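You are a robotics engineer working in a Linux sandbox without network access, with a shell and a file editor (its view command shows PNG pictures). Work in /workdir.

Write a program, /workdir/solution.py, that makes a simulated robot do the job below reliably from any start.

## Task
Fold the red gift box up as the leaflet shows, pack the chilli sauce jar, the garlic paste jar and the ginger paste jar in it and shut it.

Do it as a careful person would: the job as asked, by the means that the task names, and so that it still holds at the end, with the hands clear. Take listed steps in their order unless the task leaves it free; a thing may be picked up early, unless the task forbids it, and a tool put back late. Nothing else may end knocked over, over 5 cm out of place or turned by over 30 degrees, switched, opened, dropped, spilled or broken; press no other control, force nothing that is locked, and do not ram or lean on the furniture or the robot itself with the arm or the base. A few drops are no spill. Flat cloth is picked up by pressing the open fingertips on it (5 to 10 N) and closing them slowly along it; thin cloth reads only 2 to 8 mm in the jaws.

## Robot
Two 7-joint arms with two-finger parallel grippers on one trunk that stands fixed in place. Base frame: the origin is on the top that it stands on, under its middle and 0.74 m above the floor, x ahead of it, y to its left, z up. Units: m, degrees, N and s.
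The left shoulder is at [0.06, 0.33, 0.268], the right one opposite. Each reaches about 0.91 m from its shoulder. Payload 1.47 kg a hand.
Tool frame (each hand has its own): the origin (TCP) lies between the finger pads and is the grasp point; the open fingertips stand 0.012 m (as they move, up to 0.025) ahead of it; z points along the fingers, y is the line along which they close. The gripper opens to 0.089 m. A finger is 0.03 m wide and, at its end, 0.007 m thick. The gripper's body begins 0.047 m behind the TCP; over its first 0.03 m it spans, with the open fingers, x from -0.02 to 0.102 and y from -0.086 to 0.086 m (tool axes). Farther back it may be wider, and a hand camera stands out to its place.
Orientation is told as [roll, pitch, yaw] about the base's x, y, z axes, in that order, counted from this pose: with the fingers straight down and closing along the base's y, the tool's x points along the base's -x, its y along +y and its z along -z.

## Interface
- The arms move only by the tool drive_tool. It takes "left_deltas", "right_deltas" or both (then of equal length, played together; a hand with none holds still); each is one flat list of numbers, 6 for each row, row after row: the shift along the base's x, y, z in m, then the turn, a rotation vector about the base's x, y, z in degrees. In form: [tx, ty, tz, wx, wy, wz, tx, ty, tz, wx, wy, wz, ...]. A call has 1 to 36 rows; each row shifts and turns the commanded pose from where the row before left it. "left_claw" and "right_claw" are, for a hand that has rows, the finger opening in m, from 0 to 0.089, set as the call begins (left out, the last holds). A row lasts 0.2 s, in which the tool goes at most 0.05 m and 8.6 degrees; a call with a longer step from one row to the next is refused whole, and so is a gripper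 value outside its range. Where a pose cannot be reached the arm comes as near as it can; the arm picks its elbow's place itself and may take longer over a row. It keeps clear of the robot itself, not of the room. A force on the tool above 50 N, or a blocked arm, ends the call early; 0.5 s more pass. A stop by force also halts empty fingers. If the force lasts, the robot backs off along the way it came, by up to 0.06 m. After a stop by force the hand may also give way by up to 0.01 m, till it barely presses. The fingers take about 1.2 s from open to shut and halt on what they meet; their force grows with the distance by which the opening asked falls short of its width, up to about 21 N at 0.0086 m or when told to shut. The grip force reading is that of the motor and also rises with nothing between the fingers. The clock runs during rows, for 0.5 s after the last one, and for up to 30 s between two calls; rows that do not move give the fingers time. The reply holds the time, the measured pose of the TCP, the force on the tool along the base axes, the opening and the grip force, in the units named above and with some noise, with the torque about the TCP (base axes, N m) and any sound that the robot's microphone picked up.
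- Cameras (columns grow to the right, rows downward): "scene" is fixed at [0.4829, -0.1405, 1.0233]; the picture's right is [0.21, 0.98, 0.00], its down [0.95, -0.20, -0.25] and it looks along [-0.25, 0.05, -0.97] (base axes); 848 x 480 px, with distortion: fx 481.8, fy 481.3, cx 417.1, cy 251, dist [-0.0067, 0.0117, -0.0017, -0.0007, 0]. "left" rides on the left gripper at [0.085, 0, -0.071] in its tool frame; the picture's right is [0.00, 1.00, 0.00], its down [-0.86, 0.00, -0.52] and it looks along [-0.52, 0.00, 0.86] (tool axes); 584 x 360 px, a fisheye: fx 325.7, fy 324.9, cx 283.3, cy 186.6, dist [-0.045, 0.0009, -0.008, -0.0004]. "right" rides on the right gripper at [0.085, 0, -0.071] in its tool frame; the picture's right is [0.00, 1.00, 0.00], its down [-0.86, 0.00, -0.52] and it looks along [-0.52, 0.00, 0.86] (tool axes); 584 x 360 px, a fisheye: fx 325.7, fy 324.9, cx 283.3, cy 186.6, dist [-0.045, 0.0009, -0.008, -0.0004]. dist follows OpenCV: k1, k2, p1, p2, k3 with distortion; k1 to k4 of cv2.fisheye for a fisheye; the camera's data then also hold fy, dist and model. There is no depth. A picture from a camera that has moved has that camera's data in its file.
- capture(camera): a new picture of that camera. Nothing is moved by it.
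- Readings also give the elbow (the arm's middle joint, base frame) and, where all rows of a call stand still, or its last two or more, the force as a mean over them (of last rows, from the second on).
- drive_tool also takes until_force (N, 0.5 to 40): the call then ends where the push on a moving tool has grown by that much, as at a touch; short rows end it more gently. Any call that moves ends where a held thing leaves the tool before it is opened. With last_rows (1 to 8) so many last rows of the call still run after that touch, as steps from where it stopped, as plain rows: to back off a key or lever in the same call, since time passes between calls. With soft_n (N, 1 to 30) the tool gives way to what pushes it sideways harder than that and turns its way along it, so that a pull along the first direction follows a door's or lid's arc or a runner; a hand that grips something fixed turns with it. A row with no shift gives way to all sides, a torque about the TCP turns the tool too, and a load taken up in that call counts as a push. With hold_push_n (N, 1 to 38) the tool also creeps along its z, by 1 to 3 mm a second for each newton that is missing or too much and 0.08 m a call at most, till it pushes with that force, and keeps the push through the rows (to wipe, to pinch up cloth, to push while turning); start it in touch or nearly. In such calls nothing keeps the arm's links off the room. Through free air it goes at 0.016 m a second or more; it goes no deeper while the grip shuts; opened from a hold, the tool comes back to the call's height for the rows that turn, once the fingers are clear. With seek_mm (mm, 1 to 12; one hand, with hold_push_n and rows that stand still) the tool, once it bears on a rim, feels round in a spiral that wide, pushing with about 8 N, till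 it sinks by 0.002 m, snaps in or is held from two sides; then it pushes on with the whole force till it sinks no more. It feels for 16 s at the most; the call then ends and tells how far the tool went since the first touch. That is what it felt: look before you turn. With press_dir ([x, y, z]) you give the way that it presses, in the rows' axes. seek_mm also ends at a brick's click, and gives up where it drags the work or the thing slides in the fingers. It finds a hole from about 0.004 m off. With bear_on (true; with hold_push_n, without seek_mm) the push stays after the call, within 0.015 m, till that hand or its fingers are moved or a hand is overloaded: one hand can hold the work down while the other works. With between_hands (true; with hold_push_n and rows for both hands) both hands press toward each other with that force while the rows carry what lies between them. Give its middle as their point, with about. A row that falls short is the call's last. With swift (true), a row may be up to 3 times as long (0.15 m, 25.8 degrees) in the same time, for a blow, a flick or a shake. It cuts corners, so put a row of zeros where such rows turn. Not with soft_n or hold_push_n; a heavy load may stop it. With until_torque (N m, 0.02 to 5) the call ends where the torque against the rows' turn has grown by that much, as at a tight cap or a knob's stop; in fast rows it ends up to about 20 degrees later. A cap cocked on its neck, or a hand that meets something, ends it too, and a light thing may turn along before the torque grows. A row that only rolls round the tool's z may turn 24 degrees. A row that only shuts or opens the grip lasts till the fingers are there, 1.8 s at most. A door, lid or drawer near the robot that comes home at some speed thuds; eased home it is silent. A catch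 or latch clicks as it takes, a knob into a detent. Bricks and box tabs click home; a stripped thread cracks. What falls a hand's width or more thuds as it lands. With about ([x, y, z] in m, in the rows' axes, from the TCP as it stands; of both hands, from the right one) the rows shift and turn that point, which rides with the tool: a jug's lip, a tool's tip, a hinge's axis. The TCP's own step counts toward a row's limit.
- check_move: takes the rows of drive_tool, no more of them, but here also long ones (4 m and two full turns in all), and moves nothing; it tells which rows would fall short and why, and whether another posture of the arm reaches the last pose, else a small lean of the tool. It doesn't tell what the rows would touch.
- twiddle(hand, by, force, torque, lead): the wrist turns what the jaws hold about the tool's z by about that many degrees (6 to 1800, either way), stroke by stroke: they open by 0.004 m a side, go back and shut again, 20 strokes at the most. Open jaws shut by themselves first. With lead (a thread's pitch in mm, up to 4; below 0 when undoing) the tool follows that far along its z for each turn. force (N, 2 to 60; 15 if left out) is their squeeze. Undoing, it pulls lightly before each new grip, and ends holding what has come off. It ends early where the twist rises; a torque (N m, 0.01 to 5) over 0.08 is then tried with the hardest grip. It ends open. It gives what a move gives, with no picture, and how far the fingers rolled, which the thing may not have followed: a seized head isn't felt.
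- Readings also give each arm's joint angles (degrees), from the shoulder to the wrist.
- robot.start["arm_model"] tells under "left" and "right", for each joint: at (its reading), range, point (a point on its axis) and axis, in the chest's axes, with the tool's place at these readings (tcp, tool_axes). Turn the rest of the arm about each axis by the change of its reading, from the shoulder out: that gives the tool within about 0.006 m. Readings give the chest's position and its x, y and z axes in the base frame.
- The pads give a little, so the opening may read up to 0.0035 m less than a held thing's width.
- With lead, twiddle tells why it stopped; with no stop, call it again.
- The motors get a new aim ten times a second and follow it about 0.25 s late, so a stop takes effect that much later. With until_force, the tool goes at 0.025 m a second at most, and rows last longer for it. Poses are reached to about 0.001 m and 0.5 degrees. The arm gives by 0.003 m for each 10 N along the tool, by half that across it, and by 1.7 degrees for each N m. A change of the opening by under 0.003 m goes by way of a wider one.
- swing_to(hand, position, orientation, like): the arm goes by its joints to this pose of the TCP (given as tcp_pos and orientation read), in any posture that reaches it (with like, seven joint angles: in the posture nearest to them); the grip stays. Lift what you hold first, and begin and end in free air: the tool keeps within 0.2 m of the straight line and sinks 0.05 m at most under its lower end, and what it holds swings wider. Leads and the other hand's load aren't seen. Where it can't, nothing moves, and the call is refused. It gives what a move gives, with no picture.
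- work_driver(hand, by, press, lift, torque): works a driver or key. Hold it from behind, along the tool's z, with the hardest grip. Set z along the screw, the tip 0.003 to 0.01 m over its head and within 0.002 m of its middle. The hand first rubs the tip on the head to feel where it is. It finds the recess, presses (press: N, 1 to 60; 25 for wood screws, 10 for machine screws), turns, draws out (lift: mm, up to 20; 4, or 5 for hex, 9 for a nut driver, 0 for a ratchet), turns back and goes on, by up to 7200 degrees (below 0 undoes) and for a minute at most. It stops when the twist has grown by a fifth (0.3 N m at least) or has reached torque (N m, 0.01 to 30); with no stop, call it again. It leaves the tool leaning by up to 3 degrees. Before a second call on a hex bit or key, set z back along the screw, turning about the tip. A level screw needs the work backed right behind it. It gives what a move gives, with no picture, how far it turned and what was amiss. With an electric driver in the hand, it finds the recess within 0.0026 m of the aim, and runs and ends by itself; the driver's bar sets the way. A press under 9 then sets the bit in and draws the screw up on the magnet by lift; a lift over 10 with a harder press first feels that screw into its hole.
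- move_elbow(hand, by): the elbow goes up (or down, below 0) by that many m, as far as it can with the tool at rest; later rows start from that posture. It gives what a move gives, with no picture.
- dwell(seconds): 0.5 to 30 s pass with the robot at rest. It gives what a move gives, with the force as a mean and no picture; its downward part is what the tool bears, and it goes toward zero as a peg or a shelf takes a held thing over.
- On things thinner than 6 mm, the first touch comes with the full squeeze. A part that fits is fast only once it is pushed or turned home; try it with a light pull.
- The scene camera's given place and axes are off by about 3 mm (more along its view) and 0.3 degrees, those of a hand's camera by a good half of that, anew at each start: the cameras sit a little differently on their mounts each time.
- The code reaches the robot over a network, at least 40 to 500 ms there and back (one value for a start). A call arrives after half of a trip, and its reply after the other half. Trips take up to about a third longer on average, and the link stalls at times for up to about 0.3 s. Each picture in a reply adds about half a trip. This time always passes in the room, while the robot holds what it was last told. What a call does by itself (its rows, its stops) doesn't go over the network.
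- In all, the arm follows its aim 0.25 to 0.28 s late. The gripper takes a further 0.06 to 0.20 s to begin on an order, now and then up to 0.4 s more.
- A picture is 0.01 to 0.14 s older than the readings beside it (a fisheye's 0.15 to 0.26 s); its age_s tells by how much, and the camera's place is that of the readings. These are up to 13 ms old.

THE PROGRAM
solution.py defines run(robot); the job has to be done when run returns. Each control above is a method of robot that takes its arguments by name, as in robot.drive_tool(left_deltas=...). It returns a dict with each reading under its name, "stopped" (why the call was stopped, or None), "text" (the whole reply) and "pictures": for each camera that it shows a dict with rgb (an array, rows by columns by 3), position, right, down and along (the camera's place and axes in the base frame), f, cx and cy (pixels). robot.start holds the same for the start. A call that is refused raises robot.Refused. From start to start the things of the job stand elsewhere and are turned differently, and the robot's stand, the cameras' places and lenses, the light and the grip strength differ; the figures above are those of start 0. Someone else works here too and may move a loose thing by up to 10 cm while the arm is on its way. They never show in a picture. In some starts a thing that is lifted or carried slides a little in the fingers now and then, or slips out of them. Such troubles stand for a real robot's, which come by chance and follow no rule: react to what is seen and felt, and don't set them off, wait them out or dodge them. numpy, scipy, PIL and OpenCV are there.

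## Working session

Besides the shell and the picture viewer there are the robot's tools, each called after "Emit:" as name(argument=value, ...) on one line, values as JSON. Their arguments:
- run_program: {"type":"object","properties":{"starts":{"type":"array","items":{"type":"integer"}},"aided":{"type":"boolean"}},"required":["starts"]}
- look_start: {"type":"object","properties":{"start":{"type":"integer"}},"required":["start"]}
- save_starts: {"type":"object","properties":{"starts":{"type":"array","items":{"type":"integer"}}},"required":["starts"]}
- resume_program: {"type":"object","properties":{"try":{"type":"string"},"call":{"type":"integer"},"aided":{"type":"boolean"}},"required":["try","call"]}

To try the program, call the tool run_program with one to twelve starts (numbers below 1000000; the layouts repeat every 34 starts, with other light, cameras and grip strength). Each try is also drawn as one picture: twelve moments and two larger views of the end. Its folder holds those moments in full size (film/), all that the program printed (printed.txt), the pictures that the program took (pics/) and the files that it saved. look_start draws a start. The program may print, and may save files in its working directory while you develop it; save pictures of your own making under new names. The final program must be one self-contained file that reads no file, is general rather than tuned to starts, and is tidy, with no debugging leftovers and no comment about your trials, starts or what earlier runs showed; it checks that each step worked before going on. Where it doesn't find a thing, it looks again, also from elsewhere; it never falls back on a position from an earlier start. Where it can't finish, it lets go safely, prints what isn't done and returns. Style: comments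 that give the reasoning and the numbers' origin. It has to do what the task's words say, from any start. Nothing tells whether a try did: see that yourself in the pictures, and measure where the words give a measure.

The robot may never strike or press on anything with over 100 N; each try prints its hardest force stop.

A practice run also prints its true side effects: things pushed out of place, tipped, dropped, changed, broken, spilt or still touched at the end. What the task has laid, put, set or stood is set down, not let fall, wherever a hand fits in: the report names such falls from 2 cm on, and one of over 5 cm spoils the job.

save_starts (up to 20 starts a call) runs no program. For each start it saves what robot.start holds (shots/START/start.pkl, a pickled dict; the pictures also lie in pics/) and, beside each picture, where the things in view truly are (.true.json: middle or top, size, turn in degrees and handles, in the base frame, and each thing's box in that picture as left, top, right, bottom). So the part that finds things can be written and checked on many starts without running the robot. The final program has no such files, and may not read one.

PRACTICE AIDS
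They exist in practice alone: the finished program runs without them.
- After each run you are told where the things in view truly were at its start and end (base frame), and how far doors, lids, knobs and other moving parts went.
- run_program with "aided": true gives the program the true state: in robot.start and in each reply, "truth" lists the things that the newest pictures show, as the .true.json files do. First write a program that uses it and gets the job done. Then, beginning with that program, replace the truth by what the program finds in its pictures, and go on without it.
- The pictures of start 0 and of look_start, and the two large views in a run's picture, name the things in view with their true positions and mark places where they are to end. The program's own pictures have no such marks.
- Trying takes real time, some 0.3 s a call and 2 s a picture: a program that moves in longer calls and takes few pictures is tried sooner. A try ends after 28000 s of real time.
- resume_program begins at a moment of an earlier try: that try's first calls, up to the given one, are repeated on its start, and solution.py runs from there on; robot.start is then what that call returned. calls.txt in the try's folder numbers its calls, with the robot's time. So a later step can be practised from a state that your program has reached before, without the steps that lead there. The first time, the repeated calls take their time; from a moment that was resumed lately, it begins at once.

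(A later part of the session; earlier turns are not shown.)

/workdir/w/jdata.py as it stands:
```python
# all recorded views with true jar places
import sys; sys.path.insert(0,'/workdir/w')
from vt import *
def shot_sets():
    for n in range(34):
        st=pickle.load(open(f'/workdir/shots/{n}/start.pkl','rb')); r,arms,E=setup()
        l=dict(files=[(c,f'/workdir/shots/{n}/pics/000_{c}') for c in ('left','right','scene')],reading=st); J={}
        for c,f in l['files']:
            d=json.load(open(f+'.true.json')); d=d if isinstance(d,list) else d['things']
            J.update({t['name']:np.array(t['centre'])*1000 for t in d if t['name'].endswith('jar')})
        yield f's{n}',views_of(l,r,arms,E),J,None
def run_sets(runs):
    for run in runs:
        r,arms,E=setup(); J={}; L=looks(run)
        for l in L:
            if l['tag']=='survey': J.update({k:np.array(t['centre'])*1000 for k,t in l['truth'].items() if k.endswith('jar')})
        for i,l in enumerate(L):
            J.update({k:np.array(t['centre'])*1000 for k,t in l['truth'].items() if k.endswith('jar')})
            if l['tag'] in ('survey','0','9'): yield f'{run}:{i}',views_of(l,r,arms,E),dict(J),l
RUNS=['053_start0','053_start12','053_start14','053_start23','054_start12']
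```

```bash
cd /workdir && sed -n 290,530p src/e_folding.py
```

```text
        arms.go(hand, *[self.ear_pose(end, angle) for angle in between(173, 80, 6)], step=12)
        arms.go(hand, arms.aim[hand].shifted(box.way((-45, 0, 70))))

    def set_back_wall_upright(self, hand):
        """Under 84 degrees the back ear's top corner stands proud and jams the ridge over it."""
        box, arms, axes = self.box, self.arms, self.box.lean(-4, 0)

        def behind_wing(angle, u):
            return box.put(on_wall(1, angle, u, 141), axes, NEAR_EDGE)

        arms.go(hand, box.put((-190, 0, 170), axes), behind_wing(65, -190), behind_wing(65, -125), jaws=0)
        arms.go(hand, behind_wing(80, -125), behind_wing(98, -125), step=10, hold=2)
        arms.go(hand, behind_wing(76, -125), step=10)
        arms.go(hand, behind_wing(72, -190), box.put((-230, 0, 150), axes))
        box.folds["back"] = 84

    # --- side walls ------------------------------------------------------------------------------

    def hold_side_wall(self, hand, v, z):
        """Pinch the finished side wall at +u, three layers of card; leaning forward, off the lid."""
        def grip(above):
            return self.box.put((95, v - above / 2, z + above), self.box.lean(0, -35))

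        self.take_hold(hand, [grip(120), grip(92 - z)], grip(0), "side wall", 9, jaws=36)

    def let_go_of_wall(self, hand):
        self.arms.go(hand, jaws=32, hold=4)
        self.arms.go(hand, self.arms.aim[hand].drawn_back(85))

    def fold_side(self, side):
        """Raise the side flap, roll it in over the ears and push its tabs into the floor's slots."""
        box, arms = self.box, self.arms
        worker, helper = box.face(side)
        other_side_done = -side in self.latched
        if other_side_done:
            self.hold_side_wall(helper, v=2, z=28)
        else:
            def grip(above):
                return box.put((68, -57.5 - 0.03 * above, 48 + above), box.lean(0, -2, camera=0), TCP)

            self.take_hold(helper, [box.put((100, -90, 130), box.lean(0, -5, camera=-70)), grip(55)],
                           grip(0), "front wall", 3)
        self.slide_box(helper, *side_place(side))
        self.look()
        self.raise_side_flap(worker, helper, 100 if other_side_done else SIDE_END)
        if self.roll_in(worker):
            self.latched.add(side)
            box.folds.update({box.near("outer"): 90, box.near("ridge"): 81, box.near("inner"): 99})
        self.let_go_of_wall(worker)
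        arms.go(worker, box.put((-190, -70, 170), box.lean(0, -5)))
        if other_side_done:
            self.slide_box(helper, *PACKING_PLACE)
        self.let_go_of_wall(helper)

    def raise_side_flap(self, worker, helper, pivot):
        """The helper tips the box about u = pivot till the flap's end is 36 up; a finger goes under it."""
        box, arms = self.box, self.arms
        inner_face = vec(0, 6.5 * self.inner_finger(), TIP[2])

        def finger(place, lean):
            return box.put(place, box.lean(-lean, -5), inner_face)

        def under_flap(angle, reach, lean):
            return finger((-SIDE_HINGE - reach * cos(angle) - HALF_CARD * sin(angle), -3,
                           HALF_CARD + reach * sin(angle) - HALF_CARD * cos(angle)), lean)

        level = arms.aim[helper]
        tipping = np.cross(box.way((-1, 0, 0)), UP) * np.degrees(36 / (pivot + SIDE_END))
        arms.move({worker: [finger((-262, -3, 120), 28), finger((-255, -3, 40), 28)],
                   helper: [level, level.turned(tipping, box.point((pivot, 0, 0)))]}, jaws={worker: 0})
        arms.go(worker, finger((-248, -3, 10), 28), finger((-226, -3, 10), 28), step=12)
        arms.move({worker: [under_flap(13, 126, 28)], helper: [level.shifted(-UP)]}, step=8)
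        arms.go(worker, *[under_flap(*where) for where in (
            (25, 124, 28), (40, 122, 28), (55, 120, 26), (67, 117, 22), (79, 114, 16), (91, 112, 10))],
            step=12, hold=2)

    def inner_finger(self):
        """The sign of the tool's y axis at the worker's finger that is nearer the box."""
        return np.sign(self.box.lean(0, 0)[:, 1] @ self.box.way((1, 0, 0)))

    def roll_in(self, hand):
        """Fold the inner wall over and down; returns whether both tabs clicked home."""
        box, arms = self.box, self.arms
        edge = vec(14.5, 0, 24)

        def pushing_over(angle, reach, out, forward):
            """Jaws open by 50, the outside of the inner finger on the inner wall."""
            place = (-SIDE_HINGE + reach * sin(angle) - HALF_CARD * cos(angle), 10,
                     WALL + HALF_CARD + reach * cos(angle) + HALF_CARD * sin(angle))
            return box.put(place, box.lean(-out, -forward), vec(14.5, 31.5 * self.inner_finger(), 22.8))

        def astride(u, z):
            # Leaning 25 forward, the palm will meet the ridge over the middle of the wall.
            return box.put((u, 10, z), box.lean(0, -25), edge)

        arms.go(hand, pushing_over(15, 44, 15, 8), jaws=50, hold=4)
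        arms.go(hand, *[pushing_over(*where) for where in (
            (30, 44, 15, 12), (45, 44, 12, 16), (60, 44, 8, 20), (75, 46, 4, 25))], step=8)
        # The outer finger now stays on the outer wall, and the inner one follows the inner wall's arc.
        for angle, reach in ((0, 42), (30, 43), (48, 46), (63, 51)):
            width = 8.2 + reach * cos(angle) + HALF_CARD * sin(angle)
            z = 68.5 - reach * sin(angle) + HALF_CARD * cos(angle)
            arms.go(hand, astride(-100.7 + width / 2, z), jaws=width, step=5, hold=2)
        clicks = arms.clicks
        # The hand rises as the jaws shut: that lets the tabs ride over the floor to their slots.
        for u, z, width in ((-90, 27, 17), (-94, 33, 8), (-95, 36, 0)):
            arms.go(hand, astride(u, z), jaws=width, step=1, hold=2)
            if arms.width(hand) < 13:
                break
        # The palm presses the ridge flat. A light squeeze keeps the tabs over their slots, but its
        # friction takes up to 15 N of the push; once they are in the mouths, loose jaws do better.
        arms.go(hand, astride(-95, 12), jaws=11.5, step=4, hold=2)
        for width, push in ((7.7, 33), (11.5, 20), (7, 37), (11.5, 24), (8.3, 37), (11.5, 28)):
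            arms.go(hand, jaws=width, hold=4)
            for z in (7, 3, 0.5, -2, -4, -6, -8):
                if arms.clicks < clicks + 2 and arms.force(hand)[2] < push:
                    arms.go(hand, astride(-95, z), step=3, hold=2)
            arms.go(hand, astride(-95, box.place_of(arms.pose(hand), edge)[2] + 1.5), step=2, hold=2)
            if arms.clicks >= clicks + 2:
                return True
        return False

    # --- lid -------------------------------------------------------------------------------------

    def crease_tuck_flap(self):
        """Grip the flap and turn it to 112. It stays at 60, with spring enough to hold the lid shut."""
        box, arms = self.box, self.arms
        worker, helper = box.face(1)

        def grip(lid, flap, above=0):
            along = vec(0, -sin(flap), cos(flap))
            return box.put(on_lid(lid, -40, LID, back_wall=85) + along * (16 + above),
                           tool_axes(box.way(along), box.way((-1, 0, 0))))

        self.hold_side_wall(helper, v=20, z=50)  # behind and above the jars
        self.slide_box(helper, *PACKING_PLACE)
        arms.go(worker, box.put((-170, -20, 270), box.lean(0, -5, camera=-135)), grip(-5, -5, 65), jaws=64)
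        if not arms.go(worker, grip(-5, -5), step=15, touch=6):
            raise Trouble("a finger landed on the tuck flap")
        arms.pinch(worker, 1, 7, "tuck flap")
        arms.go(worker, *[grip(*angles) for angles in between((-5, -5), (-20, 95), 8)], step=12, hold=2)
        arms.go(worker, *[grip(*angles) for angles in between((-20, 95), (5, 65), 3)], step=12)
        box.folds["flap"] = 60
        arms.go(worker, jaws=35, hold=3)
        arms.go(worker, grip(5, 65, 70), box.put((-150, -40, 220), box.lean(0, -15, camera=-130)))
        self.let_go_of_wall(helper)

    def wing_grips(self, wing, lid, jaws_at=None, above=0.0, lean=30.0, back_wall=84.0):
        """Both hands' poses on their wings; they come down along the lid, leaning clear of the flap."""
        box, poses = self.box, {}
        up_the_lid, off_the_lid = vec(0, -sin(lid), cos(lid)), vec(0, -cos(lid), -sin(lid))
        for hand, end in zip(box.face(1), (-1, 1)):
            along, across = (vec(end * cos(angle), 0, 0) + off_the_lid * sin(angle)
                             for angle in (wing, jaws_at or wing))
            top = up_the_lid * cos(lean) + across * sin(lean)
            place = on_lid(lid, end * WING_HINGE, 68, back_wall=back_wall) + 36 * along + above * top
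            poses[hand] = box.put(place, tool_axes(box.way(top), box.way(across)))
        return poses

    def move_both(self, pairs, **options):
        return self.arms.move({hand: [pair[hand] for pair in pairs] for hand in SIGN}, **options)

    def shut_lid(self):
        self.lead_wings_in()
        self.lead_flap_in()
        self.press_lid_down()

    def lead_wings_in(self):
        """Sprung wings would land on the side walls, so both are held square while the lid tilts."""
        box = self.box
        worker, helper = box.face(1)
        via = {worker: box.put((-150, -40, 200), box.lean(0, -20, camera=-110)),
               helper: box.put((150, -40, 200), box.lean(0, -20, camera=-70))}
        # The jaws come already turned by 42, which spares the wrists; shutting, they turn the wings.
        self.move_both([via, self.wing_grips(0, -3, jaws_at=42, above=50)], jaws=dict.fromkeys(SIGN, 60), hold=2)
        self.check_box_is_still_there()
        self.move_both([self.wing_grips(0, -3, jaws_at=42)], step=15)
        self.move_both([self.wing_grips(38, -3, jaws_at=42)], jaws=dict.fromkeys(SIGN, 0), step=3, hold=3)
        if not all(1 < self.arms.width(hand) < 7 for hand in SIGN):
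            raise Trouble("a wing is not in the jaws")
        self.move_both([self.wing_grips(wing, lid, lean=lean, back_wall=wall) for wing, lid, lean, wall
                        in np.linspace((42, -3, 30, 84), (92, 5, 35, 87), 5)], step=12)
        self.move_both([self.wing_grips(92, lid, lean=lean, back_wall=87)
                        for lid, lean in between((5, 35), (46, 30), 9)], step=8, hold=2)
        box.folds.update({"back": 88, "lid": 44, "wing-": 88, "wing+": 88})

    def finger_on_lid(self, tilt, gap=0.0):
        box = self.box
        axes = box.lean(np.interp(tilt, [65, 85], [25, 8]), np.interp(tilt, [45, 90], [10, -5]))
        depth = finger_depth(axes, box.way((0, cos(tilt), sin(tilt))))
        return box.put(on_lid(tilt, 52, 88, -HALF_CARD - gap - depth), axes)

    def fork(self, tilt, flap, above=0.0):
        """Pose and opening of jaws that stand astride the fold of lid and flap, 41 down either."""
        half = (180 - flap) / 2
        top = vec(0, -sin(tilt - half), cos(tilt - half))
        place = on_lid(tilt, -38, LID) + top * (HALF_CARD / sin(half) - 41 * cos(half) + above)
        axes = tool_axes(self.box.way(top), self.box.way((-1, 0, 0)))
        return self.box.put(place, axes, vec(0, 0, 22)), 2 * 41 * sin(half)

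    def lead_flap_in(self):
        """The flap has to be bent past 102 to get inside the front wall; a fork does that without
        pushing the box away. A finger keeps the lid from springing up while the hands change."""
        box, arms = self.box, self.arms
        worker, helper = box.face(1)
        arms.go(helper, jaws=16, hold=3)
        arms.go(helper, arms.aim[helper].drawn_back(70), step=15)
        arms.go(helper, box.put((150, -70, 190), box.lean(10, -30)),
                box.put((100, 10, 200), self.finger_on_lid(45).axes), self.finger_on_lid(45, 25), jaws=0)
        arms.go(helper, self.finger_on_lid(45), step=8)
        arms.go(worker, jaws=16, hold=3)
        arms.go(worker, arms.aim[worker].drawn_back(70), step=15)
        arms.go(worker, box.put((-130, -80, 200), box.lean(0, -25, camera=-120)), self.fork(45, 60, 55)[0], jaws=76)
        for tilt, flap in ((45, 60), (46, 78), (47, 92), (49, 103), (52, 114)):
            pose, width = self.fork(tilt, flap)
            arms.go(worker, pose, jaws=width, step=8, hold=2)
        self.move_both([{worker: self.fork(tilt, 114)[0], helper: self.finger_on_lid(tilt)} for tilt in (58, 65)],
                       step=5, hold=2)
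        arms.go(worker, jaws=65, hold=3)
        arms.go(worker, self.fork(65, 114, 60)[0], box.put((-170, -30, 220), box.lean(0, -10, camera=-140)))
        box.folds.update({"back": 90, "lid": 64, "flap": 102})

    def press_lid_down(self):
        """Friction of wings and flap keeps the lid where it is put; 3 N move it, more means a jam."""
        box, arms = self.box, self.arms
        _, hand = box.face(1)
        for tilt in (72, 80, 86, 90, 93):
            arms.go(hand, self.finger_on_lid(tilt), step=5, hold=2)
            if arms.force(hand)[2] > 12:
                break
        arms.go(hand, arms.aim[hand].drawn_back(20), step=4)
        arms.go(hand, arms.aim[hand].drawn_back(60))
        box.folds.update({"lid": 90, "flap": 89})
```

```bash
cd /workdir && cat src/f_packing.py
```

```text
# ------------------------------------------------------------------------------------------------
# The jars
# ------------------------------------------------------------------------------------------------

GRIP_HEIGHT = 34  # of the TCP: the pads take the jar's upper two thirds
HOVER = 82  # of the TCP for the last look: the fingertips are then just over the lid
CARRYING_HEIGHTS = (46, 95, 130)  # the lowest leaves 12 under the jar, so that a slip does no harm
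OPEN_JAWS = 70
ROW_V = -9  # here the open hand just clears the upright lid
ROW_END = 56  # u of the outer jars; the lid's wings will come down at 86
PACKING_TILTS = (0, 10, -10)  # with more, the hand's camera would meet the box's walls
ALL_TILTS = (0, 10, -10, 15, 20, -20, 28, 35)  # with more, it would meet the table
# From the shoulder. The elbow is at its end at 206; any nearer takes room beside the arm.
NEAREST_WRIST = {"left": 215, "right": 185}
# The arms' bases and their flanges, the post, its foot and its bracket: (x, y), radius, height.
ROBOT_COLUMNS = [(place, *size) for place in SHOULDER.values() for size in ((52, 350), (66, 14))]
ROBOT_COLUMNS += [(vec(-30, 0), 40, 900), (vec(-15, 0), 52, 130), (vec(30, 0), 30, 130)]
WORK_WIDTH = 330  # nearer to the middle than this, a jar is in the way of the blank or the hands
# Beside the work and in easy reach; x = 268 is the farthest at which a jar surely stands on the table.
SPARE_PLACES = ((268, 345), (200, 345), (255, 415), (268, 380), (205, 385), (195, 440), (268, 485), (215, 500))


def hand_points(width):
    """Points all over a hand with this opening, in tool axes."""
    links = np.interp(width, [0, 89], [50, 86])
    blocks = [((-22, 22), (-52, 52), (-77, -47)), ((-37, 37), (-52, 52), (-160, -77)),
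              ((-50, 50), (-50, 50), (-290, -160)), ((-55, -30), (-16, 16), (-120, -73)),
              ((75, 110), (-18, 18), (-98, -60)), ((-18, 18), (-links, links), (-55, -32))]
    blocks += [((-16, 16), (s * width / 2, s * (width / 2 + 13)), (-32, 22)) for s in (1, -1)]
    grids = [np.meshgrid(*[np.linspace(a, b, 2 + int(abs(b - a) / 22)) for a, b in block]) for block in blocks]
    return np.vstack([np.stack(grid, -1).reshape(-1, 3) for grid in grids])


HAND_POINTS = hand_points(OPEN_JAWS)


def gap_to_cylinder(points, centre, radius, height):
    return np.maximum(length(points[:, :2] - centre) - radius, points[:, 2] - height)


def gap_to_block(points, low, high):
    return np.maximum(low - points, points - high).max(axis=1)


class Packing(Bench):
    """Finds the jars, sets them out of the blank's way, and later puts them in the box."""

    def __init__(self, robot):
        super().__init__(robot)
        self.jars = []  # (x, y) of those outside the box
        self.packed = []  # (u, v) of those in it
        self.left_wall, self.right_end = 530.0, -440.0

    def note_jars(self, places):
        """Sort what the cameras found; the table reaches at least as far as the jars stand."""
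        self.jars, self.packed = [], []
        for place in places:
            u, v, _ = self.box.axes.T @ (vec(*place, 0) - self.box.centre)
            if self.latched and abs(u) < 75 and abs(v) < 40:
                self.packed.append(vec(u * self.box.side, v))
            else:
                self.jars.append(place)
                self.right_end = min(self.right_end, place[1])

    def find_jars(self):
        def enough(views):
            return len(self.eyes.find_jars(views)) == 3

        self.watch()
        views = self.views if enough(self.views) else self.look_around([across, outward], enough)
        self.note_jars(self.eyes.find_jars(views))

    # --- planning --------------------------------------------------------------------------------

    def clearance(self, stances, jars, carrying=False):
        """The least gap between the hand and what stands about. The leaflet leans against
        the wall behind the robot."""
        points = [pose.place + HAND_POINTS @ pose.axes.T for pose in (s.pose for s in stances)]
        if carrying:
            points += [vec(s.x, s.y, s.z - GRIP_HEIGHT) + [JAR_RADIUS * heading(a) for a in range(0, 360, 45)]
                       for s in stances]
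        points = np.vstack(points)
        behind = np.where(abs(points[:, 1]) < 380, np.minimum(80 + points[:, 2] / 3, 150), 150)
        gaps = [self.left_wall - 8 - points[:, 1], points[:, 0] + behind]
        gaps += [gap_to_cylinder(points, centre, radius, height) for centre, radius, height in ROBOT_COLUMNS]
        gaps += [gap_to_cylinder(points, jar, JAR_RADIUS, JAR_HEIGHT) for jar in jars]
        if self.latched:
            local = (points - self.box.centre) @ self.box.axes
            gaps += [gap_to_block(local, vec(-100, -62, 0), vec(100, 62, 69)),
                     gap_to_block(local, vec(-145, 58, 0), vec(145, 88, 240))]
        return min(gap.min() for gap in gaps)

    def grips(self, hand, place, jars, tilts):
        """Stances on a jar at this place, the easiest first."""
        rated = []
        for tilt in tilts:
            for azimuth in range(0, 360, 15):
                stance = Stance(*place, GRIP_HEIGHT, azimuth, tilt)
                radius, _, _, twist, _ = stance.polar(hand)
                if not NEAREST_WRIST[hand] < radius < 620 or abs(twist) > 160:  # the last joint ends at 175
                    continue
                gap = self.clearance([stance], jars)
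                if gap > 5:
                    rated.append((abs(tilt) / 10 + (twist / 70) ** 2 + max(0, 235 - radius) / 15
                                  + max(0, 30 - gap) / 8, stance))
        return [stance for _, stance in sorted(rated)]

    def free_way(self, hand, first, last, jars, heights, carrying=False):
        """From one stance to another at the lowest of these heights that is free, or None."""
        for z in heights:
            way = [first.at(max(z, first.z))]
            way += orbit(hand, way[0], last.at(max(z, last.z))) + [last]
            fine = [Stance(*s) for a, b in zip(way, way[1:-1])
                    for s in between(a._replace(azimuth=b.azimuth + wrap(a.azimuth - b.azimuth)), b, 3)]
            if self.clearance(fine, jars, carrying) > 3:
                return way
        return None

    def plan(self, jar, tilts, ways_on):
        """The hand, its way to the jar and its way on with it. ways_on(hand, grip, other jars)
        yields the latter to choose from."""
        def can_follow(way):
            return self.arms.can_follow(hand, [stance.pose for stance in way], self.left_wall)

        others = [other for other in self.jars if other is not jar]
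        for hand in sorted(SIGN, key=lambda hand: -SIGN[hand] * jar[1]):
            for grip in self.grips(hand, jar, others, tilts)[:30]:
                way_to = self.free_way(hand, aside(hand), grip.at(HOVER), self.jars, (130, 200, 275))
                if not way_to or not can_follow(way_to + [grip]):
                    continue
                for way_on in ways_on(hand, grip, others):
                    if way_on and can_follow(way_to + [grip] + way_on + [way_on[-1].at(135)]):
                        return hand, way_to, way_on
        return None

    def in_the_way(self, place):
        """Whether the blank would sweep over this place on its way to the middle, or be worked there."""
        box = self.box
        if self.latched:
            return False
        outline = np.vstack([edge_points(panel.outline, 20)[0] for panel in PANELS.values()])
        goal = vec(BACK_WALL_X, 40, 0)
        for t in np.linspace(0, 1, 12):
            axes = rotation(UP * (box.yaw + t * wrap(90 - box.yaw)))
            swept = (box.centre + t * (goal - box.centre))[:2] + outline @ axes[:2, :2].T
            if length(swept - place).min() < JAR_RADIUS + 14:
                return True
        return abs(place[1]) < WORK_WIDTH

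    def ways_to_a_spare_place(self, hand, grip, others):
        for x, y in SPARE_PLACES:
            place = vec(x, y * SIGN[hand])
            if (place[1] < self.right_end or self.in_the_way(place)
                    or any(length(place - other) < 66 for other in others)
                    or not self.grips(hand, place, others, PACKING_TILTS)):
                continue
            for last in self.grips(hand, place, others, [grip.tilt])[:2]:
                yield self.free_way(hand, grip, last, others, CARRYING_HEIGHTS, carrying=True)

    def ways_into_the_box(self, hand, grip, others):
        """Low along the table, up beside the box and in over its side wall; the camera points inward."""
        box, sign = self.box, SIGN[hand]
        box.face(1)

        def stance(u, v, z):
            return Stance(*box.point((u, v, z)), box.yaw + 90 + 90 * sign, grip.tilt)

        beside = stance(190 * sign, -40, GRIP_HEIGHT + 12)
        way = self.free_way(hand, grip, beside, others, CARRYING_HEIGHTS, carrying=True)
        for u in self.free_slots(sign) if way else ():
            yield way[:-1] + [beside.at(118), stance(u, ROW_V - 12, 118), stance(u, ROW_V, 85),
                              stance(u, ROW_V, GRIP_HEIGHT + 3)]

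    def free_slots(self, sign):
        """The row's ends are filled first; the last jar goes where it has the most room."""
        def room(u):
            return min((length(vec(u, ROW_V) - other) for other in self.packed), default=np.inf)

        slots = [sign * ROW_END, -sign * ROW_END] if len(self.packed) < 2 else [max(range(-60, 61), key=room)]
        return [u for u in slots if room(u) > 2 * JAR_RADIUS + 1]

    # --- doing -----------------------------------------------------------------------------------

    def move_jar(self, jar, tilts, ways_on):
        """Returns False if there is no way to do it."""
        arms = self.arms
        for hand in SIGN:
            arms.go(hand, aside(hand).pose)
        plan = self.plan(jar, tilts, ways_on)
        if not plan:
            return False
        hand, way_to, way_on = plan
        arms.go(hand, *[s.pose for s in way_to], jaws=OPEN_JAWS, hold=2)
        arms.settle([hand], 1.5)
        try:
            grip = self.take_jar(hand, way_to[-1])
        except Trouble:
            arms.go(hand, way_to[-1].pose, jaws=OPEN_JAWS, hold=3)
            arms.go(hand, *[s.pose for s in reversed(way_to)])
            raise
        try:
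            arms.go(hand, *[s.pose for s in way_on[:-1]], step=25, hold=2, carrying=True)
            arms.settle([hand], 1.5)
            self.set_jar_down(hand, way_on[-1])
        except Trouble:
            self.abandon_jar(hand, [grip] + way_on[:-1])
            raise
        self.leave_jar(hand, way_on[-1])
        return True

    def take_jar(self, hand, hover):
        """Look once more from just above, as the jar may have been moved meanwhile."""
        places = self.eyes.find_jars(self.eyes.look([hand]), near=vec(hover.x, hover.y))
        if not places or length(places[0] - (hover.x, hover.y)) > 14:
            raise Trouble("the jar is no longer where it was")
        grip = Stance(*places[0], GRIP_HEIGHT, hover.azimuth, hover.tilt)
        if not self.arms.go(hand, grip.at(HOVER - 8).pose, grip.pose, step=5, touch=6):
            raise Trouble("a finger landed on the jar")
        self.arms.pinch(hand, 2 * JAR_RADIUS - 4, 2 * JAR_RADIUS + 3, "jar")
        return grip

    def set_jar_down(self, hand, stance):
        """Go down till the jar stands; it may have slid down in the fingers."""
        arms = self.arms
        if arms.width(hand) < 2 * JAR_RADIUS - 6:
            raise Trouble("the jar has slipped out")
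        if arms.go(hand, stance.at(stance.z + 5).pose, step=5, touch=4, carrying=True):
            arms.go(hand, stance.at(stance.z - 1.5).pose, step=1.5, touch=2.5, carrying=True)
        if arms.pose(hand).place[2] > stance.z + 26:
            raise Trouble("the jar has met something on its way down")

    def leave_jar(self, hand, stance):
        arms = self.arms
        arms.go(hand, jaws=56, hold=4)
        arms.go(hand, stance.at(135).pose, step=20)
        way = self.free_way(hand, stance.at(135), watching(hand), [], (135, 200, 275))
        arms.go(hand, *[s.pose for s in way or [stance._replace(x=stance.x + 50, z=170), watching(hand)]])

    def abandon_jar(self, hand, way):
        """If the jar is still held, go back the way the hand came and stand it where it was."""
        arms = self.arms
        nearest = int(np.argmin([length(s.pose.place - arms.pose(hand).place) for s in way]))
        if arms.width(hand) < 2 * JAR_RADIUS - 6:
            arms.go(hand, arms.aim[hand].shifted(UP * max(0, 135 - arms.aim[hand].place[2])), step=20)
            self.leave_jar(hand, way[nearest])
            return
        arms.go(hand, *[s.pose for s in way[max(nearest - 1, 0):0:-1]], step=25)
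        self.set_jar_down(hand, way[0])
        self.leave_jar(hand, way[0])

    def awkward_jars(self):
        """Those in the way, and those that an upright hand cannot take; the outermost first."""
        def awkward(jar):
            others = [other for other in self.jars if other is not jar]
            hand = "left" if jar[1] > 0 else "right"
            return self.in_the_way(jar) or not self.grips(hand, jar, others, PACKING_TILTS)

        return sorted(filter(awkward, self.jars), key=lambda jar: -jar[0])

    def set_a_jar_aside(self):
        if not any(self.move_jar(jar, ALL_TILTS, self.ways_to_a_spare_place) for jar in self.awkward_jars()):
            raise Unfinished("no way was found to set a jar aside")

    def pack_a_jar(self):
        jars = sorted(self.jars, key=lambda jar: -jar[0])
        for tilts, ways_on in ((PACKING_TILTS, self.ways_into_the_box), (ALL_TILTS, self.ways_to_a_spare_place)):
            for jar in jars:
                if self.move_jar(jar, tilts, ways_on):
                    return
        raise Trouble("no way was found to pack a jar")
```

```bash
cd /workdir && cat w/jn.py; cat runs/061_start6/log.txt | head -40; python3 w/jn.py 061_start6
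```

```text
import sys; sys.path.insert(0,'/workdir/w')
from jdata import *
r,arms,E=setup(); ims=[]
for run in sys.argv[1].split(','):
    L=looks(run); last=None
    for i,l in enumerate(L):
        if len(l['files'])==1 and l['tag']!='survey':
            v=views_of(l,r,arms,E)[0]; p=arms.pose(v.camera).place[:2]
            if last is not None and length(p-last)<5 or arms.pose(v.camera).place[2]>120: continue
            last=p; x,y=np.mgrid[p[0]-16:p[0]+16:2.,p[1]-16:p[1]+16:2.]; P=E.find_jars([v],p)
            x,y=np.mgrid[p[0]-130:p[0]+130:2.,p[1]-130:p[1]+130:2.]; g=np.stack([x,y,0*x+40],-1); Lk=E.lid_likeness(v,g,2.)
            print(run,i,p.round(),[np.round(q-p,1) for q in P],Lk[57:73,57:73].max().round(2),E.lid_middle(v,vec(*p,40))[1].round(2),v.read(v.usable,vec(*p,40)+17*np.array([heading(a) for a in range(0,360,20)])).min())
            if not P or length(P[0]-p)>14: im=v.picture['rgb'].copy(); im[v.usable<.5]//=2; ims.append(im)
if ims: sheet(ims,3)
[35s] survey: box 285,-132,108  | est  ey0.48
jars [[285, 205], [127, 214], [308, -416]] wall 581
061_start6 4 [286. 205.] [array([-2.1,  0. ])] 2.83 0.14 1.0
061_start6 6 [128. 212.] [array([ 29.6, -43. ])] 0.15 0.05 1.0
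```

```bash
cd /workdir && cat runs/061_start7/log.txt | tail -30; cat tr.sh; ./tr.sh 061_start7 520 600 | cut -c1-220
```

```text
[42s] survey: box 271,103,108  | est  ey0.48
jars [[83, -189], [331, 441], [227, 437]] wall 769
[85s] 0 clear the table: box 271,104,108 err -0.4 -0.5 -0.03  ey0.45
  jars [[331, 441], [266, -345], [227, 437]] []
[152s] 1 raise the front wall: box 271,103,108 err -0.2 -0.7 -0.08 f=55 ey0.46
[280s] 2 raise the back wall: box 289,42,91 err -0.8 -1.2 0.14 be+=-10 f=26 ey0.46
[284s] 3 crease the back wall: box 289,42,91  | est b=85 be+=-11 be-=-12 f=27 ey0.44
[329s] 4 crease the front wall: box 289,42,91 err -0.5 -0.5 -0.15 be+=-10 f=85 fe+=-23 fe-=-23 ey0.44
[418s] 5 fold the ears in: box 266,-29,65 err -1.1 -0.1 -0.11 be+=88 f=78 fe+=92 fe-=-23 ey0.45
[513s] 6 fold the ears in: box 265,31,115 err -0.5 -0.7 -0.08 be-=90 f=79 fe+=92 fe-=89 ey0.44
  ** heard: click, click 576.6
#!/bin/bash
# tr.sh run t0 t1 [grep]
d=$(ls -d /workdir/runs/$1* | head -1)
awk -v a=$2 -v b=$3 '$2>=a && $2<=b' $d/trace.txt | grep -E "${4:-.}" | cut -d'|' -f1${J:+,2} | cut -d' ' -f2-
521 take_hold<fold_side L 385,151,255 F0,-0,0 w0.0 R*346,-6,102 F-0,-0,0 w43.5 ey300,-276  
526 take_hold<fold_side L 385,151,255 F0,-0,-0 w0.0 R*344,-7,47 F-0,0,0 w43.5 ey300,-250  
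529 pinch<take_hold L 385,151,255 F0,-0,0 w0.0 R*344,-7,47 F-0,0,0 w2.7 ey300,-250  
533 slide_box<fold_side L 385,150,255 F-0,0,0 w0.0 R*290,-100,47 F1,-0,-0 w2.7 ey300,-308  
538 raise_side_flap<fold_side L*304,247,57 F0,-0,1 w0.0 R*288,-103,61 F-0,-0,-1 w2.7 ey319,-328  
540 raise_side_flap<fold_side L*300,217,27 F0,2,0 w0.0 R 288,-103,60 F0,-1,-0 w2.7 ey315,-331  
541 raise_side_flap<fold_side L*298,212,47 F0,1,-1 w0.0 R*289,-100,47 F-1,-0,1 w3.3 ey314,-312  
546 raise_side_flap<fold_side L*273,84,136 F0,0,-0 w0.0 R 290,-100,47 F-0,-0,0 w2.8 ey295,-312  
548 roll_in<fold_side L*250,105,124 F0,1,-0 w49.1 R 289,-100,47 F-1,-1,1 w3.0 ey308,-312  
550 roll_in<fold_side L*247,67,105 F1,1,2 w49.6 R 289,-100,47 F-2,-1,3 w3.0 ey294,-310  
552 roll_in<fold_side L*248,55,97 F-1,1,2 w50.4 R 290,-100,47 F0,-2,-0 w2.7 ey292,-310  
555 roll_in<fold_side L*248,58,76 F0,-0,3 w47.3 R 289,-100,47 F-1,0,-0 w3.2 ey294,-310  
556 roll_in<fold_side L*248,61,64 F1,-1,2 w39.8 R 289,-100,47 F-0,0,0 w3.2 ey294,-310  
558 roll_in<fold_side L*250,64,52 F-0,-0,2 w32.9 R 290,-100,47 F-0,0,0 w3.1 ey295,-310  
562 roll_in<fold_side L*250,70,54 F0,1,-2 w18.8 R 290,-100,47 F-0,-1,2 w3.4 ey294,-309  
565 roll_in<fold_side L*252,74,61 F1,0,-3 w9.9 R 289,-100,47 F-0,-1,3 w3.4 ey294,-311  
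567 roll_in<fold_side L*252,75,41 F-1,-2,1 w10.8 R 289,-100,47 F1,1,1 w3.4 ey290,-310  
569 roll_in<fold_side L*252,75,41 F-1,-1,0 w9.9 R 289,-100,47 F1,1,1 w3.4 ey293,-310  
571 roll_in<fold_side L*252,74,40 F-2,3,11 w9.6 R 289,-100,47 F1,-0,1 w3.4 ey294,-310  
572 roll_in<fold_side L*253,74,38 F-5,5,21 w9.6 R 290,-100,47 F1,-0,1 w3.4 ey292,-310  
574 roll_in<fold_side L*253,74,37 F-7,4,26 w9.6 R 290,-100,47 F2,-1,0 w3.4 ey293,-310  
575 roll_in<fold_side L*254,74,36 F-8,6,30 w9.9 R 290,-100,47 F2,-1,1 w3.4 ey293,-310  
577 roll_in<fold_side L*254,74,36 F-9,6,36 w10.0 R 290,-100,46 F3,-1,1 w3.4 ey296,-310 stopped in row 3 (left hand): the held thing left the tool;  
579 roll_in<fold_side L*255,72,35 F-2,4,7 w10.0 R 290,-102,47 F-0,-3,-0 w2.9 ey294,-311 stopped in row 6 (left hand): the force on the tool passed i 
580 get_clear<<module> L*255,73,36 F-1,1,3 w28.2 R 291,-101,47 F0,-1,-0 w2.9 ey295,-309  
583 get_clear<<module> L*285,66,118 F0,0,0 w28.2 R 291,-101,47 F0,0,0 w2.9 ey296,-309  
585 get_clear<<module> L*286,66,168 F1,0,-0 w28.2 R 291,-101,47 F-0,-0,0 w2.9 ey291,-309  
586 get_clear<<module> L 286,66,168 F0,0,-0 w28.2 R*291,-100,48 F0,0,0 w27.8 ey291,-308  
589 get_clear<<module> L 286,66,168 F-0,-0,0 w28.2 R*294,-101,137 F0,-0,-0 w27.8 ey291,-361  
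590 get_clear<<module> L 286,66,168 F0,0,0 w28.2 R*293,-102,170 F-0,0,-0 w27.8 ey295,-372  
594 stand_back<watch L*383,152,254 F0,0,0 w28.2 R*385,-148,255 F0,-0,-0 w27.8 ey300,-347  
596 swing<stand_back L 383,152,254 F0,0,1 w28.2 R 385,-150,255 F0,-0,0 w27.8 ey300,-326  
598 settle<stand_back L*386,148,255 F0,-0,-0 w28.2 R 385,-150,255 F-0,-0,-0 w27.8 ey297,-326  
```

View /workdir/w/v.png

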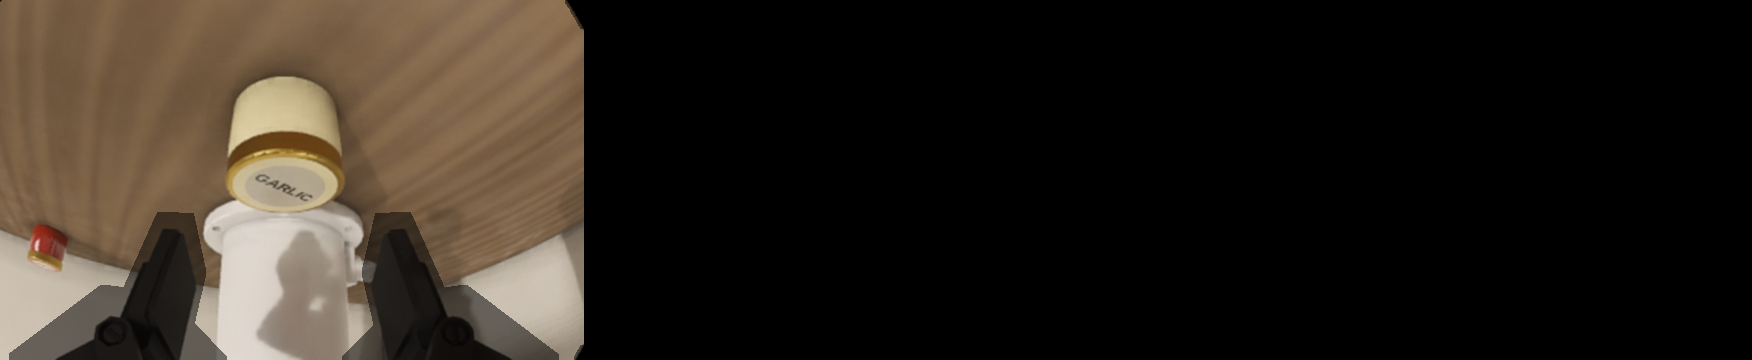

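```bash
cd /workdir && cat runs/061_start10/log.txt | tail -30;  ./tr.sh 061_start10 670 720 | cut -c1-260; grep -h "held thing" runs/061_*/trace.txt | cut -d'|' -f1 | cut -c1-200
```

```text
[42s] survey: box 259,-88,117  | est  ey0.48
jars [[340, 156], [157, 198], [170, -427]] wall 581
[141s] 0 clear the table: box 259,-88,117 err -0.6 0.8 -0.28  ey0.47
  jars [[270, 345], [170, -427], [265, 484]] []
[206s] 1 raise the front wall: box 259,-88,117 err -0.7 0.5 0.07 f=54 ey0.44
[333s] 2 raise the back wall: box 289,40,92 err -0.4 -0.2 -0.08 f=28 ey0.44
[336s] 3 crease the back wall: box 289,40,92  | est b=85 be+=-11 be-=-11 f=29 ey0.43
[388s] 4 crease the front wall: box 285,40,90 err -0.2 0.2 0.01 be+=-10 f=85 fe+=-9 fe-=-9 ey0.44
[471s] 5 fold the ears in: box 263,-31,65 err -0.4 0.1 -0.02 be+=88 f=80 fe+=90 fe-=-9 ey0.46
[563s] 6 fold the ears in: box 265,33,116 err -0.4 0.3 -0.00 be-=90 f=79 fe+=90 fe-=90 ey0.44
  ** heard: click, click 624.4
[642s] 7 roll a side wall in: box 248,-20,78 err 0.2 0.3 -0.14 be+=90 be-=90 f=89 fe+=90 fe-=89 i+=95 o+=90 r+=84 | est fe+=94 ey0.46
  ** heard: click, click 693.7
[716s] 8 roll a side wall in: box 270,1,100 err 0.3 0.1 0.12 be-=90 f=90 fe-=90 i+=96 i-=105 o+=90 o-=90 r+=83 r-=74 | est fe-=94 i-=99 r-=81 ey0.45
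[855s] 9 pack the jars: box 276,2,100 err 0.5 -0.0 0.00 be-=90 f=87 fe+=90 i+=96 i-=105 o+=90 o-=90 r+=83 r-=74 | est fe+=94 i-=99 r-=81 ey0.47
  jars [] [[1, -8], [55, -6], [-55, -8]]
[901s] 10 crease the tuck flap: box 255,-2,90 err 0.3 -0.2 0.06 tf=58 f=87 fe+=90 i+=97 i-=105 o+=90 o-=90 r+=82 r-=74 | est fe+=94 i-=99 r-=81 ey0.45
[972s] 11 shut the lid: box 246,-3,89 err 0.6 0.3 0.00 b=91 tf=89 f=87 fe+=90 i+=98 i-=104 l=91 o+=90 o-=90 r+=81 r-=75 w+=89 w-=89 | est tf=83 fe+=94 i-=99 r-=81 w+=77 w-=78 ey0.46
671 raise_side_flap<fold_side L 242,114,49 F-1,0,7 w9.5 R*275,-86,136 F0,-1,-0 w0.0 ey305,-352  
673 roll_in<fold_side L 242,114,49 F-0,1,7 w9.5 R*253,-107,125 F0,-1,-0 w49.7 ey305,-367  
675 roll_in<fold_side L 242,115,49 F0,1,5 w9.5 R*254,-68,103 F-1,-2,2 w50.0 ey305,-299  
677 roll_in<fold_side L 242,115,49 F-0,1,6 w9.5 R*253,-57,97 F0,-0,1 w50.0 ey305,-285  
680 roll_in<fold_side L 242,117,49 F-0,5,7 w9.5 R*254,-65,84 F-5,-17,29 w52.5 ey300,-281  
681 roll_in<fold_side L 242,121,49 F-1,19,10 w9.5 R*255,-72,67 F2,-27,18 w51.6 ey304,-280  
683 roll_in<fold_side L 242,122,49 F-1,20,10 w9.5 R*252,-75,54 F-5,-24,17 w54.8 ey304,-274  
686 roll_in<fold_side L 242,121,49 F0,17,8 w9.5 R*253,-77,54 F-2,-13,5 w51.4 ey304,-274  
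689 roll_in<fold_side L 242,120,49 F1,15,8 w9.5 R*254,-82,60 F-1,-13,2 w42.3 ey306,-279  
691 roll_in<fold_side L 242,120,49 F1,14,7 w9.5 R*254,-83,61 F-1,-11,0 w41.7 ey306,-279  
694 roll_in<fold_side L 243,120,49 F1,14,7 w10.0 R*254,-82,40 F-5,-15,8 w45.3 ey306,-272  
696 roll_in<fold_side L 243,120,49 F0,14,7 w10.0 R*254,-82,40 F-4,-15,7 w45.5 ey306,-272  
697 roll_in<fold_side L 243,120,49 F1,14,7 w10.0 R*254,-82,40 F-4,-14,5 w45.5 ey306,-271  
699 let_go_of_wall<fold_side L 243,120,49 F0,14,7 w10.0 R*254,-82,39 F-4,-14,5 w45.5 ey306,-271  
700 let_go_of_wall<fold_side L 249,112,52 F4,-1,12 w21.9 R*284,-69,113 F-4,1,-12 w43.6 ey307,-286  
702 fold_side<<module> L 266,96,66 F1,0,5 w17.6 R*299,-88,131 F-2,2,-5 w35.5 ey302,-302 stopped in row 4 (left hand): the force on the tool passed i 
703 get_clear<<module> L*263,96,65 F-0,-0,-0 w28.4 R 300,-86,133 F0,-0,0 w32.0 ey302,-303  
706 get_clear<<module> L*307,114,138 F-0,1,0 w28.4 R 300,-86,133 F-1,0,-0 w32.0 ey305,-303  
707 get_clear<<module> L*306,116,168 F-0,1,0 w28.4 R 300,-86,133 F0,-0,-0 w32.0 ey303,-303  
709 get_clear<<module> L 306,116,168 F0,-0,-0 w28.4 R*302,-87,135 F0,0,0 w32.0 ey303,-301  
712 get_clear<<module> L 306,116,168 F1,0,1 w28.4 R*331,-75,219 F0,0,1 w32.0 ey303,-309  
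713 get_clear<<module> L 306,116,168 F-0,-0,-0 w28.4 R*331,-75,219 F-0,-0,0 w32.0 ey303,-309  
715 stand_back<watch L*380,150,255 F0,0,0 w28.4 R*386,-150,257 F-0,-0,-0 w32.0 ey297,-329  
716 settle<stand_back L*385,152,255 F0,-0,-0 w28.4 R 386,-150,257 F-0,-0,-0 w32.0 ey301,-329  
719 mark<<module> L 385,152,255 F-0,-0,-0 w28.4 R 386,-150,257 F0,-0,0 w32.0 ey301,-329  
720 stand_back<watch L*385,152,255 F-0,0,0 w28.4 R*386,-150,257 F0,-0,0 w32.0 ey301,-329  
290 511 roll_in<fold_side L*250,64,55 F-0,0,-2 w33.1 R 290,-99,46 F0,-0,1 w2.9 ey292,-311 stopped in row 4 (left hand): the held thing left the tool;  
299 528 roll_in<fold_side L*255,74,36 F-10,8,30 w9.2 R 290,-99,46 F3,-2,-1 w2.9 ey290,-308 stopped in row 3 (left hand): the held thing left the tool;  
300 530 roll_in<fold_side L*255,74,36 F-8,6,33 w9.2 R 291,-100,46 F1,-2,0 w2.9 ey292,-308 stopped in row 6 (left hand): the held thing left the tool;  
458 804 lead_flap_in<shut_lid L 247,64,158 F0,-1,0 w0.0 R*280,-37,132 F1,0,3 w51.3 ey343,-306 stopped in row 4 (right hand): the held thing left the tool; 
487 947 lead_flap_in<shut_lid L 245,58,158 F0,0,0 w0.0 R*280,-39,127 F1,1,3 w44.6 ey320,-295 stopped in row 4 (right hand): the held thing left the tool; 
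336 628 roll_in<fold_side L 243,117,47 F1,-1,1 w9.7 R*252,-59,68 F-0,2,1 w51.1 ey302,-274 stopped in row 4 (right hand): the held thing left the tool; 
337 629 roll_in<fold_side L*240,117,47 F0,-0,-0 w9.7 R 252,-60,68 F-0,1,1 w40.3 ey304,-274 stopped in row 2 (right hand): the held thing left the tool; 
470 886 lead_flap_in<shut_lid L 247,59,159 F1,0,-0 w0.0 R*279,-36,133 F0,0,3 w50.5 ey316,-302 stopped in row 4 (right hand): the held thing left the tool; 
472 889 lead_flap_in<shut_lid L 247,59,159 F-0,-0,-0 w0.0 R*281,-39,127 F-0,3,4 w45.8 ey316,-294 stopped in row 4 (right hand): the held thing left the tool; 
531 890 lead_flap_in<shut_lid L*271,63,135 F0,0,1 w0.0 R*291,-37,106 F2,-0,1 w45.2 ey276,-280 stopped in row 10 (right hand): the held thing left the tool 
300 521 roll_in<fold_side L*252,59,66 F0,-1,2 w53.1 R 290,-98,47 F-0,-1,4 w2.7 ey294,-313 stopped in row 5 (left hand): the held thing left the tool;  
311 541 roll_in<fold_side L*257,74,36 F-10,6,36 w9.5 R 290,-99,47 F3,-1,-0 w3.1 ey294,-311 stopped in row 3 (left hand): the held thing left the tool;  
312 542 roll_in<fold_side L*257,73,35 F-11,10,41 w9.5 R 291,-100,47 F2,-2,-0 w2.6 ey294,-311 stopped in row 6 (left hand): the held thing left the tool;  
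288 500 roll_in<fold_side L*250,57,83 F1,-0,2 w46.5 R 288,-100,46 F1,1,-0 w2.9 ey292,-307 stopped in row 6 (left hand): the held thing left the tool;  
292 506 roll_in<fold_side L*249,62,62 F-0,0,-2 w30.9 R 289,-100,46 F-0,-1,0 w3.4 ey289,-312 stopped in row 3 (left hand): the held thing left the tool;  
463 967 lead_flap_in<shut_lid L 246,62,159 F0,1,0 w0.0 R*280,-37,129 F-0,1,2 w46.0 ey319,-295 stopped in row 3 (right hand): the held thing left the tool; 
288 588 roll_in<fold_side L*253,64,55 F-0,0,2 w35.4 R 289,-98,47 F0,-2,3 w2.9 ey291,-308 stopped in row 5 (left hand): the held thing left the tool;  
289 588 roll_in<fold_side L*253,64,55 F1,0,-1 w31.8 R 289,-98,47 F-0,-0,1 w2.9 ey291,-308 stopped in row 1 (left hand): the held thing left the tool;  
452 925 lead_flap_in<shut_lid L 247,61,159 F-0,0,-0 w0.0 R*278,-39,130 F2,-0,3 w45.3 ey322,-300 stopped in row 3 (right hand): the held thing left the tool; 
287 577 roll_in<fold_side L*254,74,36 F-9,6,36 w10.0 R 290,-100,46 F3,-1,1 w3.4 ey296,-310 stopped in row 3 (left hand): the held thing left the tool;  
326 671 roll_in<fold_side L*254,79,39 F-1,0,0 w44.0 R 291,-104,46 F0,-1,-0 w3.3 ey296,-300 stopped in row 3 (left hand): the held thing left the tool;  
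394 797 roll_in<fold_side L*257,74,35 F-12,8,40 w9.8 R 290,-98,48 F2,-1,1 w2.9 ey294,-295 stopped in row 3 (left hand): the held thing left the tool;  
438 883 roll_in<fold_side L*254,75,36 F-11,7,31 w9.6 R 293,-100,48 F2,-2,1 w2.8 ey295,-294 stopped in row 3 (left hand): the held thing left the tool;  
440 886 roll_in<fold_side L*253,76,36 F-10,7,27 w9.6 R 291,-100,48 F3,-3,2 w2.8 ey294,-293 stopped in row 5 (left hand): the held thing left the tool;  
465 930 roll_in<fold_side L*255,76,36 F-6,4,21 w9.4 R 291,-100,48 F3,-0,0 w3.0 ey296,-294 stopped in row 4 (left hand): the held thing left the tool;  
309 604 roll_in<fold_side L*251,57,69 F-0,1,-1 w41.2 R 291,-100,47 F-0,1,1 w2.8 ey293,-312 stopped in row 4 (left hand): the held thing left the tool;  
349 678 roll_in<fold_side L 241,115,48 F0,-0,1 w9.6 R*253,-58,82 F0,0,1 w47.4 ey304,-280 stopped in row 6 (right hand): the held thing left the tool; 
476 938 lead_flap_in<shut_lid L 249,64,160 F-1,0,-0 w0.0 R*279,-36,133 F1,1,2 w51.5 ey323,-305 stopped in row 4 (right hand): the held thing left the tool; 
```

```bash
cd /workdir && awk '$2>=671 && $2<=702' runs/061_start10/trace.txt | cut -c1-400 | head -8; cat w/jdata.py; cat w/film.py; ls runs/061_start10 runs/061_start10/pics | head -30
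```

```text
348 671 raise_side_flap<fold_side L 242,114,49 F-1,0,7 w9.5 R*275,-86,136 F0,-1,-0 w0.0 ey305,-352  |[-4.6, 6.2, 37.3, 146.9, 24.8, 56.7, 26.4][31.2, -21.3, 11.6, 154.4, 21.1, 47.7, 15.7]
349 673 roll_in<fold_side L 242,114,49 F-0,1,7 w9.5 R*253,-107,125 F0,-1,-0 w49.7 ey305,-367  |[-4.6, 6.1, 37.3, 147.0, 24.9, 56.7, 26.3][32.5, -25.6, 6.8, 160.4, 26.9, 48.5, 7.5]
350 675 roll_in<fold_side L 242,115,49 F0,1,5 w9.5 R*254,-68,103 F-1,-2,2 w50.0 ey305,-299  |[-4.6, 6.2, 37.2, 147.0, 24.9, 56.8, 26.5][32.9, -0.9, 10.5, 139.7, 18.4, 62.3, 19.4]
351 677 roll_in<fold_side L 242,115,49 F-0,1,6 w9.5 R*253,-57,97 F0,-0,1 w50.0 ey305,-285  |[-4.6, 6.2, 37.3, 146.9, 24.8, 56.7, 26.5][34.4, 2.4, 11.9, 136.9, 15.3, 62.6, 25.2]
352 680 roll_in<fold_side L 242,117,49 F-0,5,7 w9.5 R*254,-65,84 F-5,-17,29 w52.5 ey300,-281  |[-4.6, 5.8, 37.2, 147.2, 24.8, 56.6, 26.9][34.2, 3.5, 11.6, 138.1, 14.2, 60.6, 26.0]
353 681 roll_in<fold_side L 242,121,49 F-1,19,10 w9.5 R*255,-72,67 F2,-27,18 w51.6 ey304,-280  |[-4.8, 5.3, 36.9, 147.7, 24.7, 56.8, 26.8][33.5, 5.1, 11.1, 139.9, 14.9, 57.4, 23.4]
354 683 roll_in<fold_side L 242,122,49 F-1,20,10 w9.5 R*252,-75,54 F-5,-24,17 w54.8 ey304,-274  |[-4.9, 5.2, 36.8, 147.8, 24.8, 56.8, 26.8][33.3, 6.1, 11.3, 141.5, 16.0, 54.4, 21.6]
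355 686 roll_in<fold_side L 242,121,49 F0,17,8 w9.5 R*253,-77,54 F-2,-13,5 w51.4 ey304,-274  |[-4.9, 5.3, 36.9, 147.7, 24.8, 56.7, 26.9][33.1, 6.2, 11.1, 141.2, 15.5, 55.1, 21.3]
# all recorded views with true jar places
import sys; sys.path.insert(0,'/workdir/w')
from vt import *
def shot_sets():
    for n in range(34):
        st=pickle.load(open(f'/workdir/shots/{n}/start.pkl','rb')); r,arms,E=setup()
        l=dict(files=[(c,f'/workdir/shots/{n}/pics/000_{c}') for c in ('left','right','scene')],reading=st); J={}
        for c,f in l['files']:
            d=json.load(open(f+'.true.json')); d=d if isinstance(d,list) else d['things']
            J.update({t['name']:np.array(t['centre'])*1000 for t in d if t['name'].endswith('jar')})
        yield f's{n}',views_of(l,r,arms,E),J,None
def run_sets(runs):
    for run in runs:
        r,arms,E=setup(); J={}; L=looks(run)
        for l in L:
            if l['tag']=='survey': J.update({k:np.array(t['centre'])*1000 for k,t in l['truth'].items() if k.endswith('jar')})
        for i,l in enumerate(L):
            J.update({k:np.array(t['centre'])*1000 for k,t in l['truth'].items() if k.endswith('jar')})
            if l['tag'] in ('survey','0','9'): yield f'{run}:{i}',views_of(l,r,arms,E),dict(J),l
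RUNS=['053_start0','053_start12','053_start14','053_start23','054_start12']
import sys,cv2,numpy as np,glob,pickle
# film.py run t0 t1 [cam] [max] : pictures of the looks between two times
run=sorted(glob.glob(f'/workdir/runs/{sys.argv[1]}*'))[0]; t0,t1=float(sys.argv[2]),float(sys.argv[3]); cam=sys.argv[4] if len(sys.argv)>4 else ''
T={int(l.split()[0]):float(l.split()[1]) for l in open(run+'/calls.txt') if l[0].isdigit() or l.strip()[0].isdigit()}
fs=sorted(glob.glob(run+'/pics/*.png')); calls=[float(l.split()[1]) for l in open(run+'/calls.txt') if ' capture' in l]
fs=fs[-len(calls):] if len(fs)>=len(calls) else fs; calls=calls[-len(fs):]
sel=[(f,t) for f,t in zip(fs,calls) if t0<=t<=t1 and cam.strip('-') in f.split('/')[-1]][:int(sys.argv[5]) if len(sys.argv)>5 else 6]
ims=[]
for f,t in sel:
    im=cv2.resize(cv2.imread(f),(584,345)); cv2.putText(im,f.split('/')[-1][:-4]+f' {t:.0f}',(4,18),0,0.6,(0,255,0),2); ims.append(im)
n=min(3,len(ims))
while len(ims)%n: ims.append(ims[0]*0)
cv2.imwrite('/workdir/w/v.png',np.vstack([np.hstack(ims[i:i+n]) for i in range(0,len(ims),n)]))
runs/061_start10:
calls.txt
film
film.png
log.txt
looks.pkl
marks.txt
pics
printed.txt
solution.py
trace.txt

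runs/061_start10/pics:
000_left.json
000_left.png
000_right.json
000_right.png
000_scene.json
000_scene.png
006_left.json
006_left.png
007_right.json
007_right.png
008_scene.json
008_scene.png
010_left.json
010_left.png
011_right.json
011_right.png
012_scene.json
```

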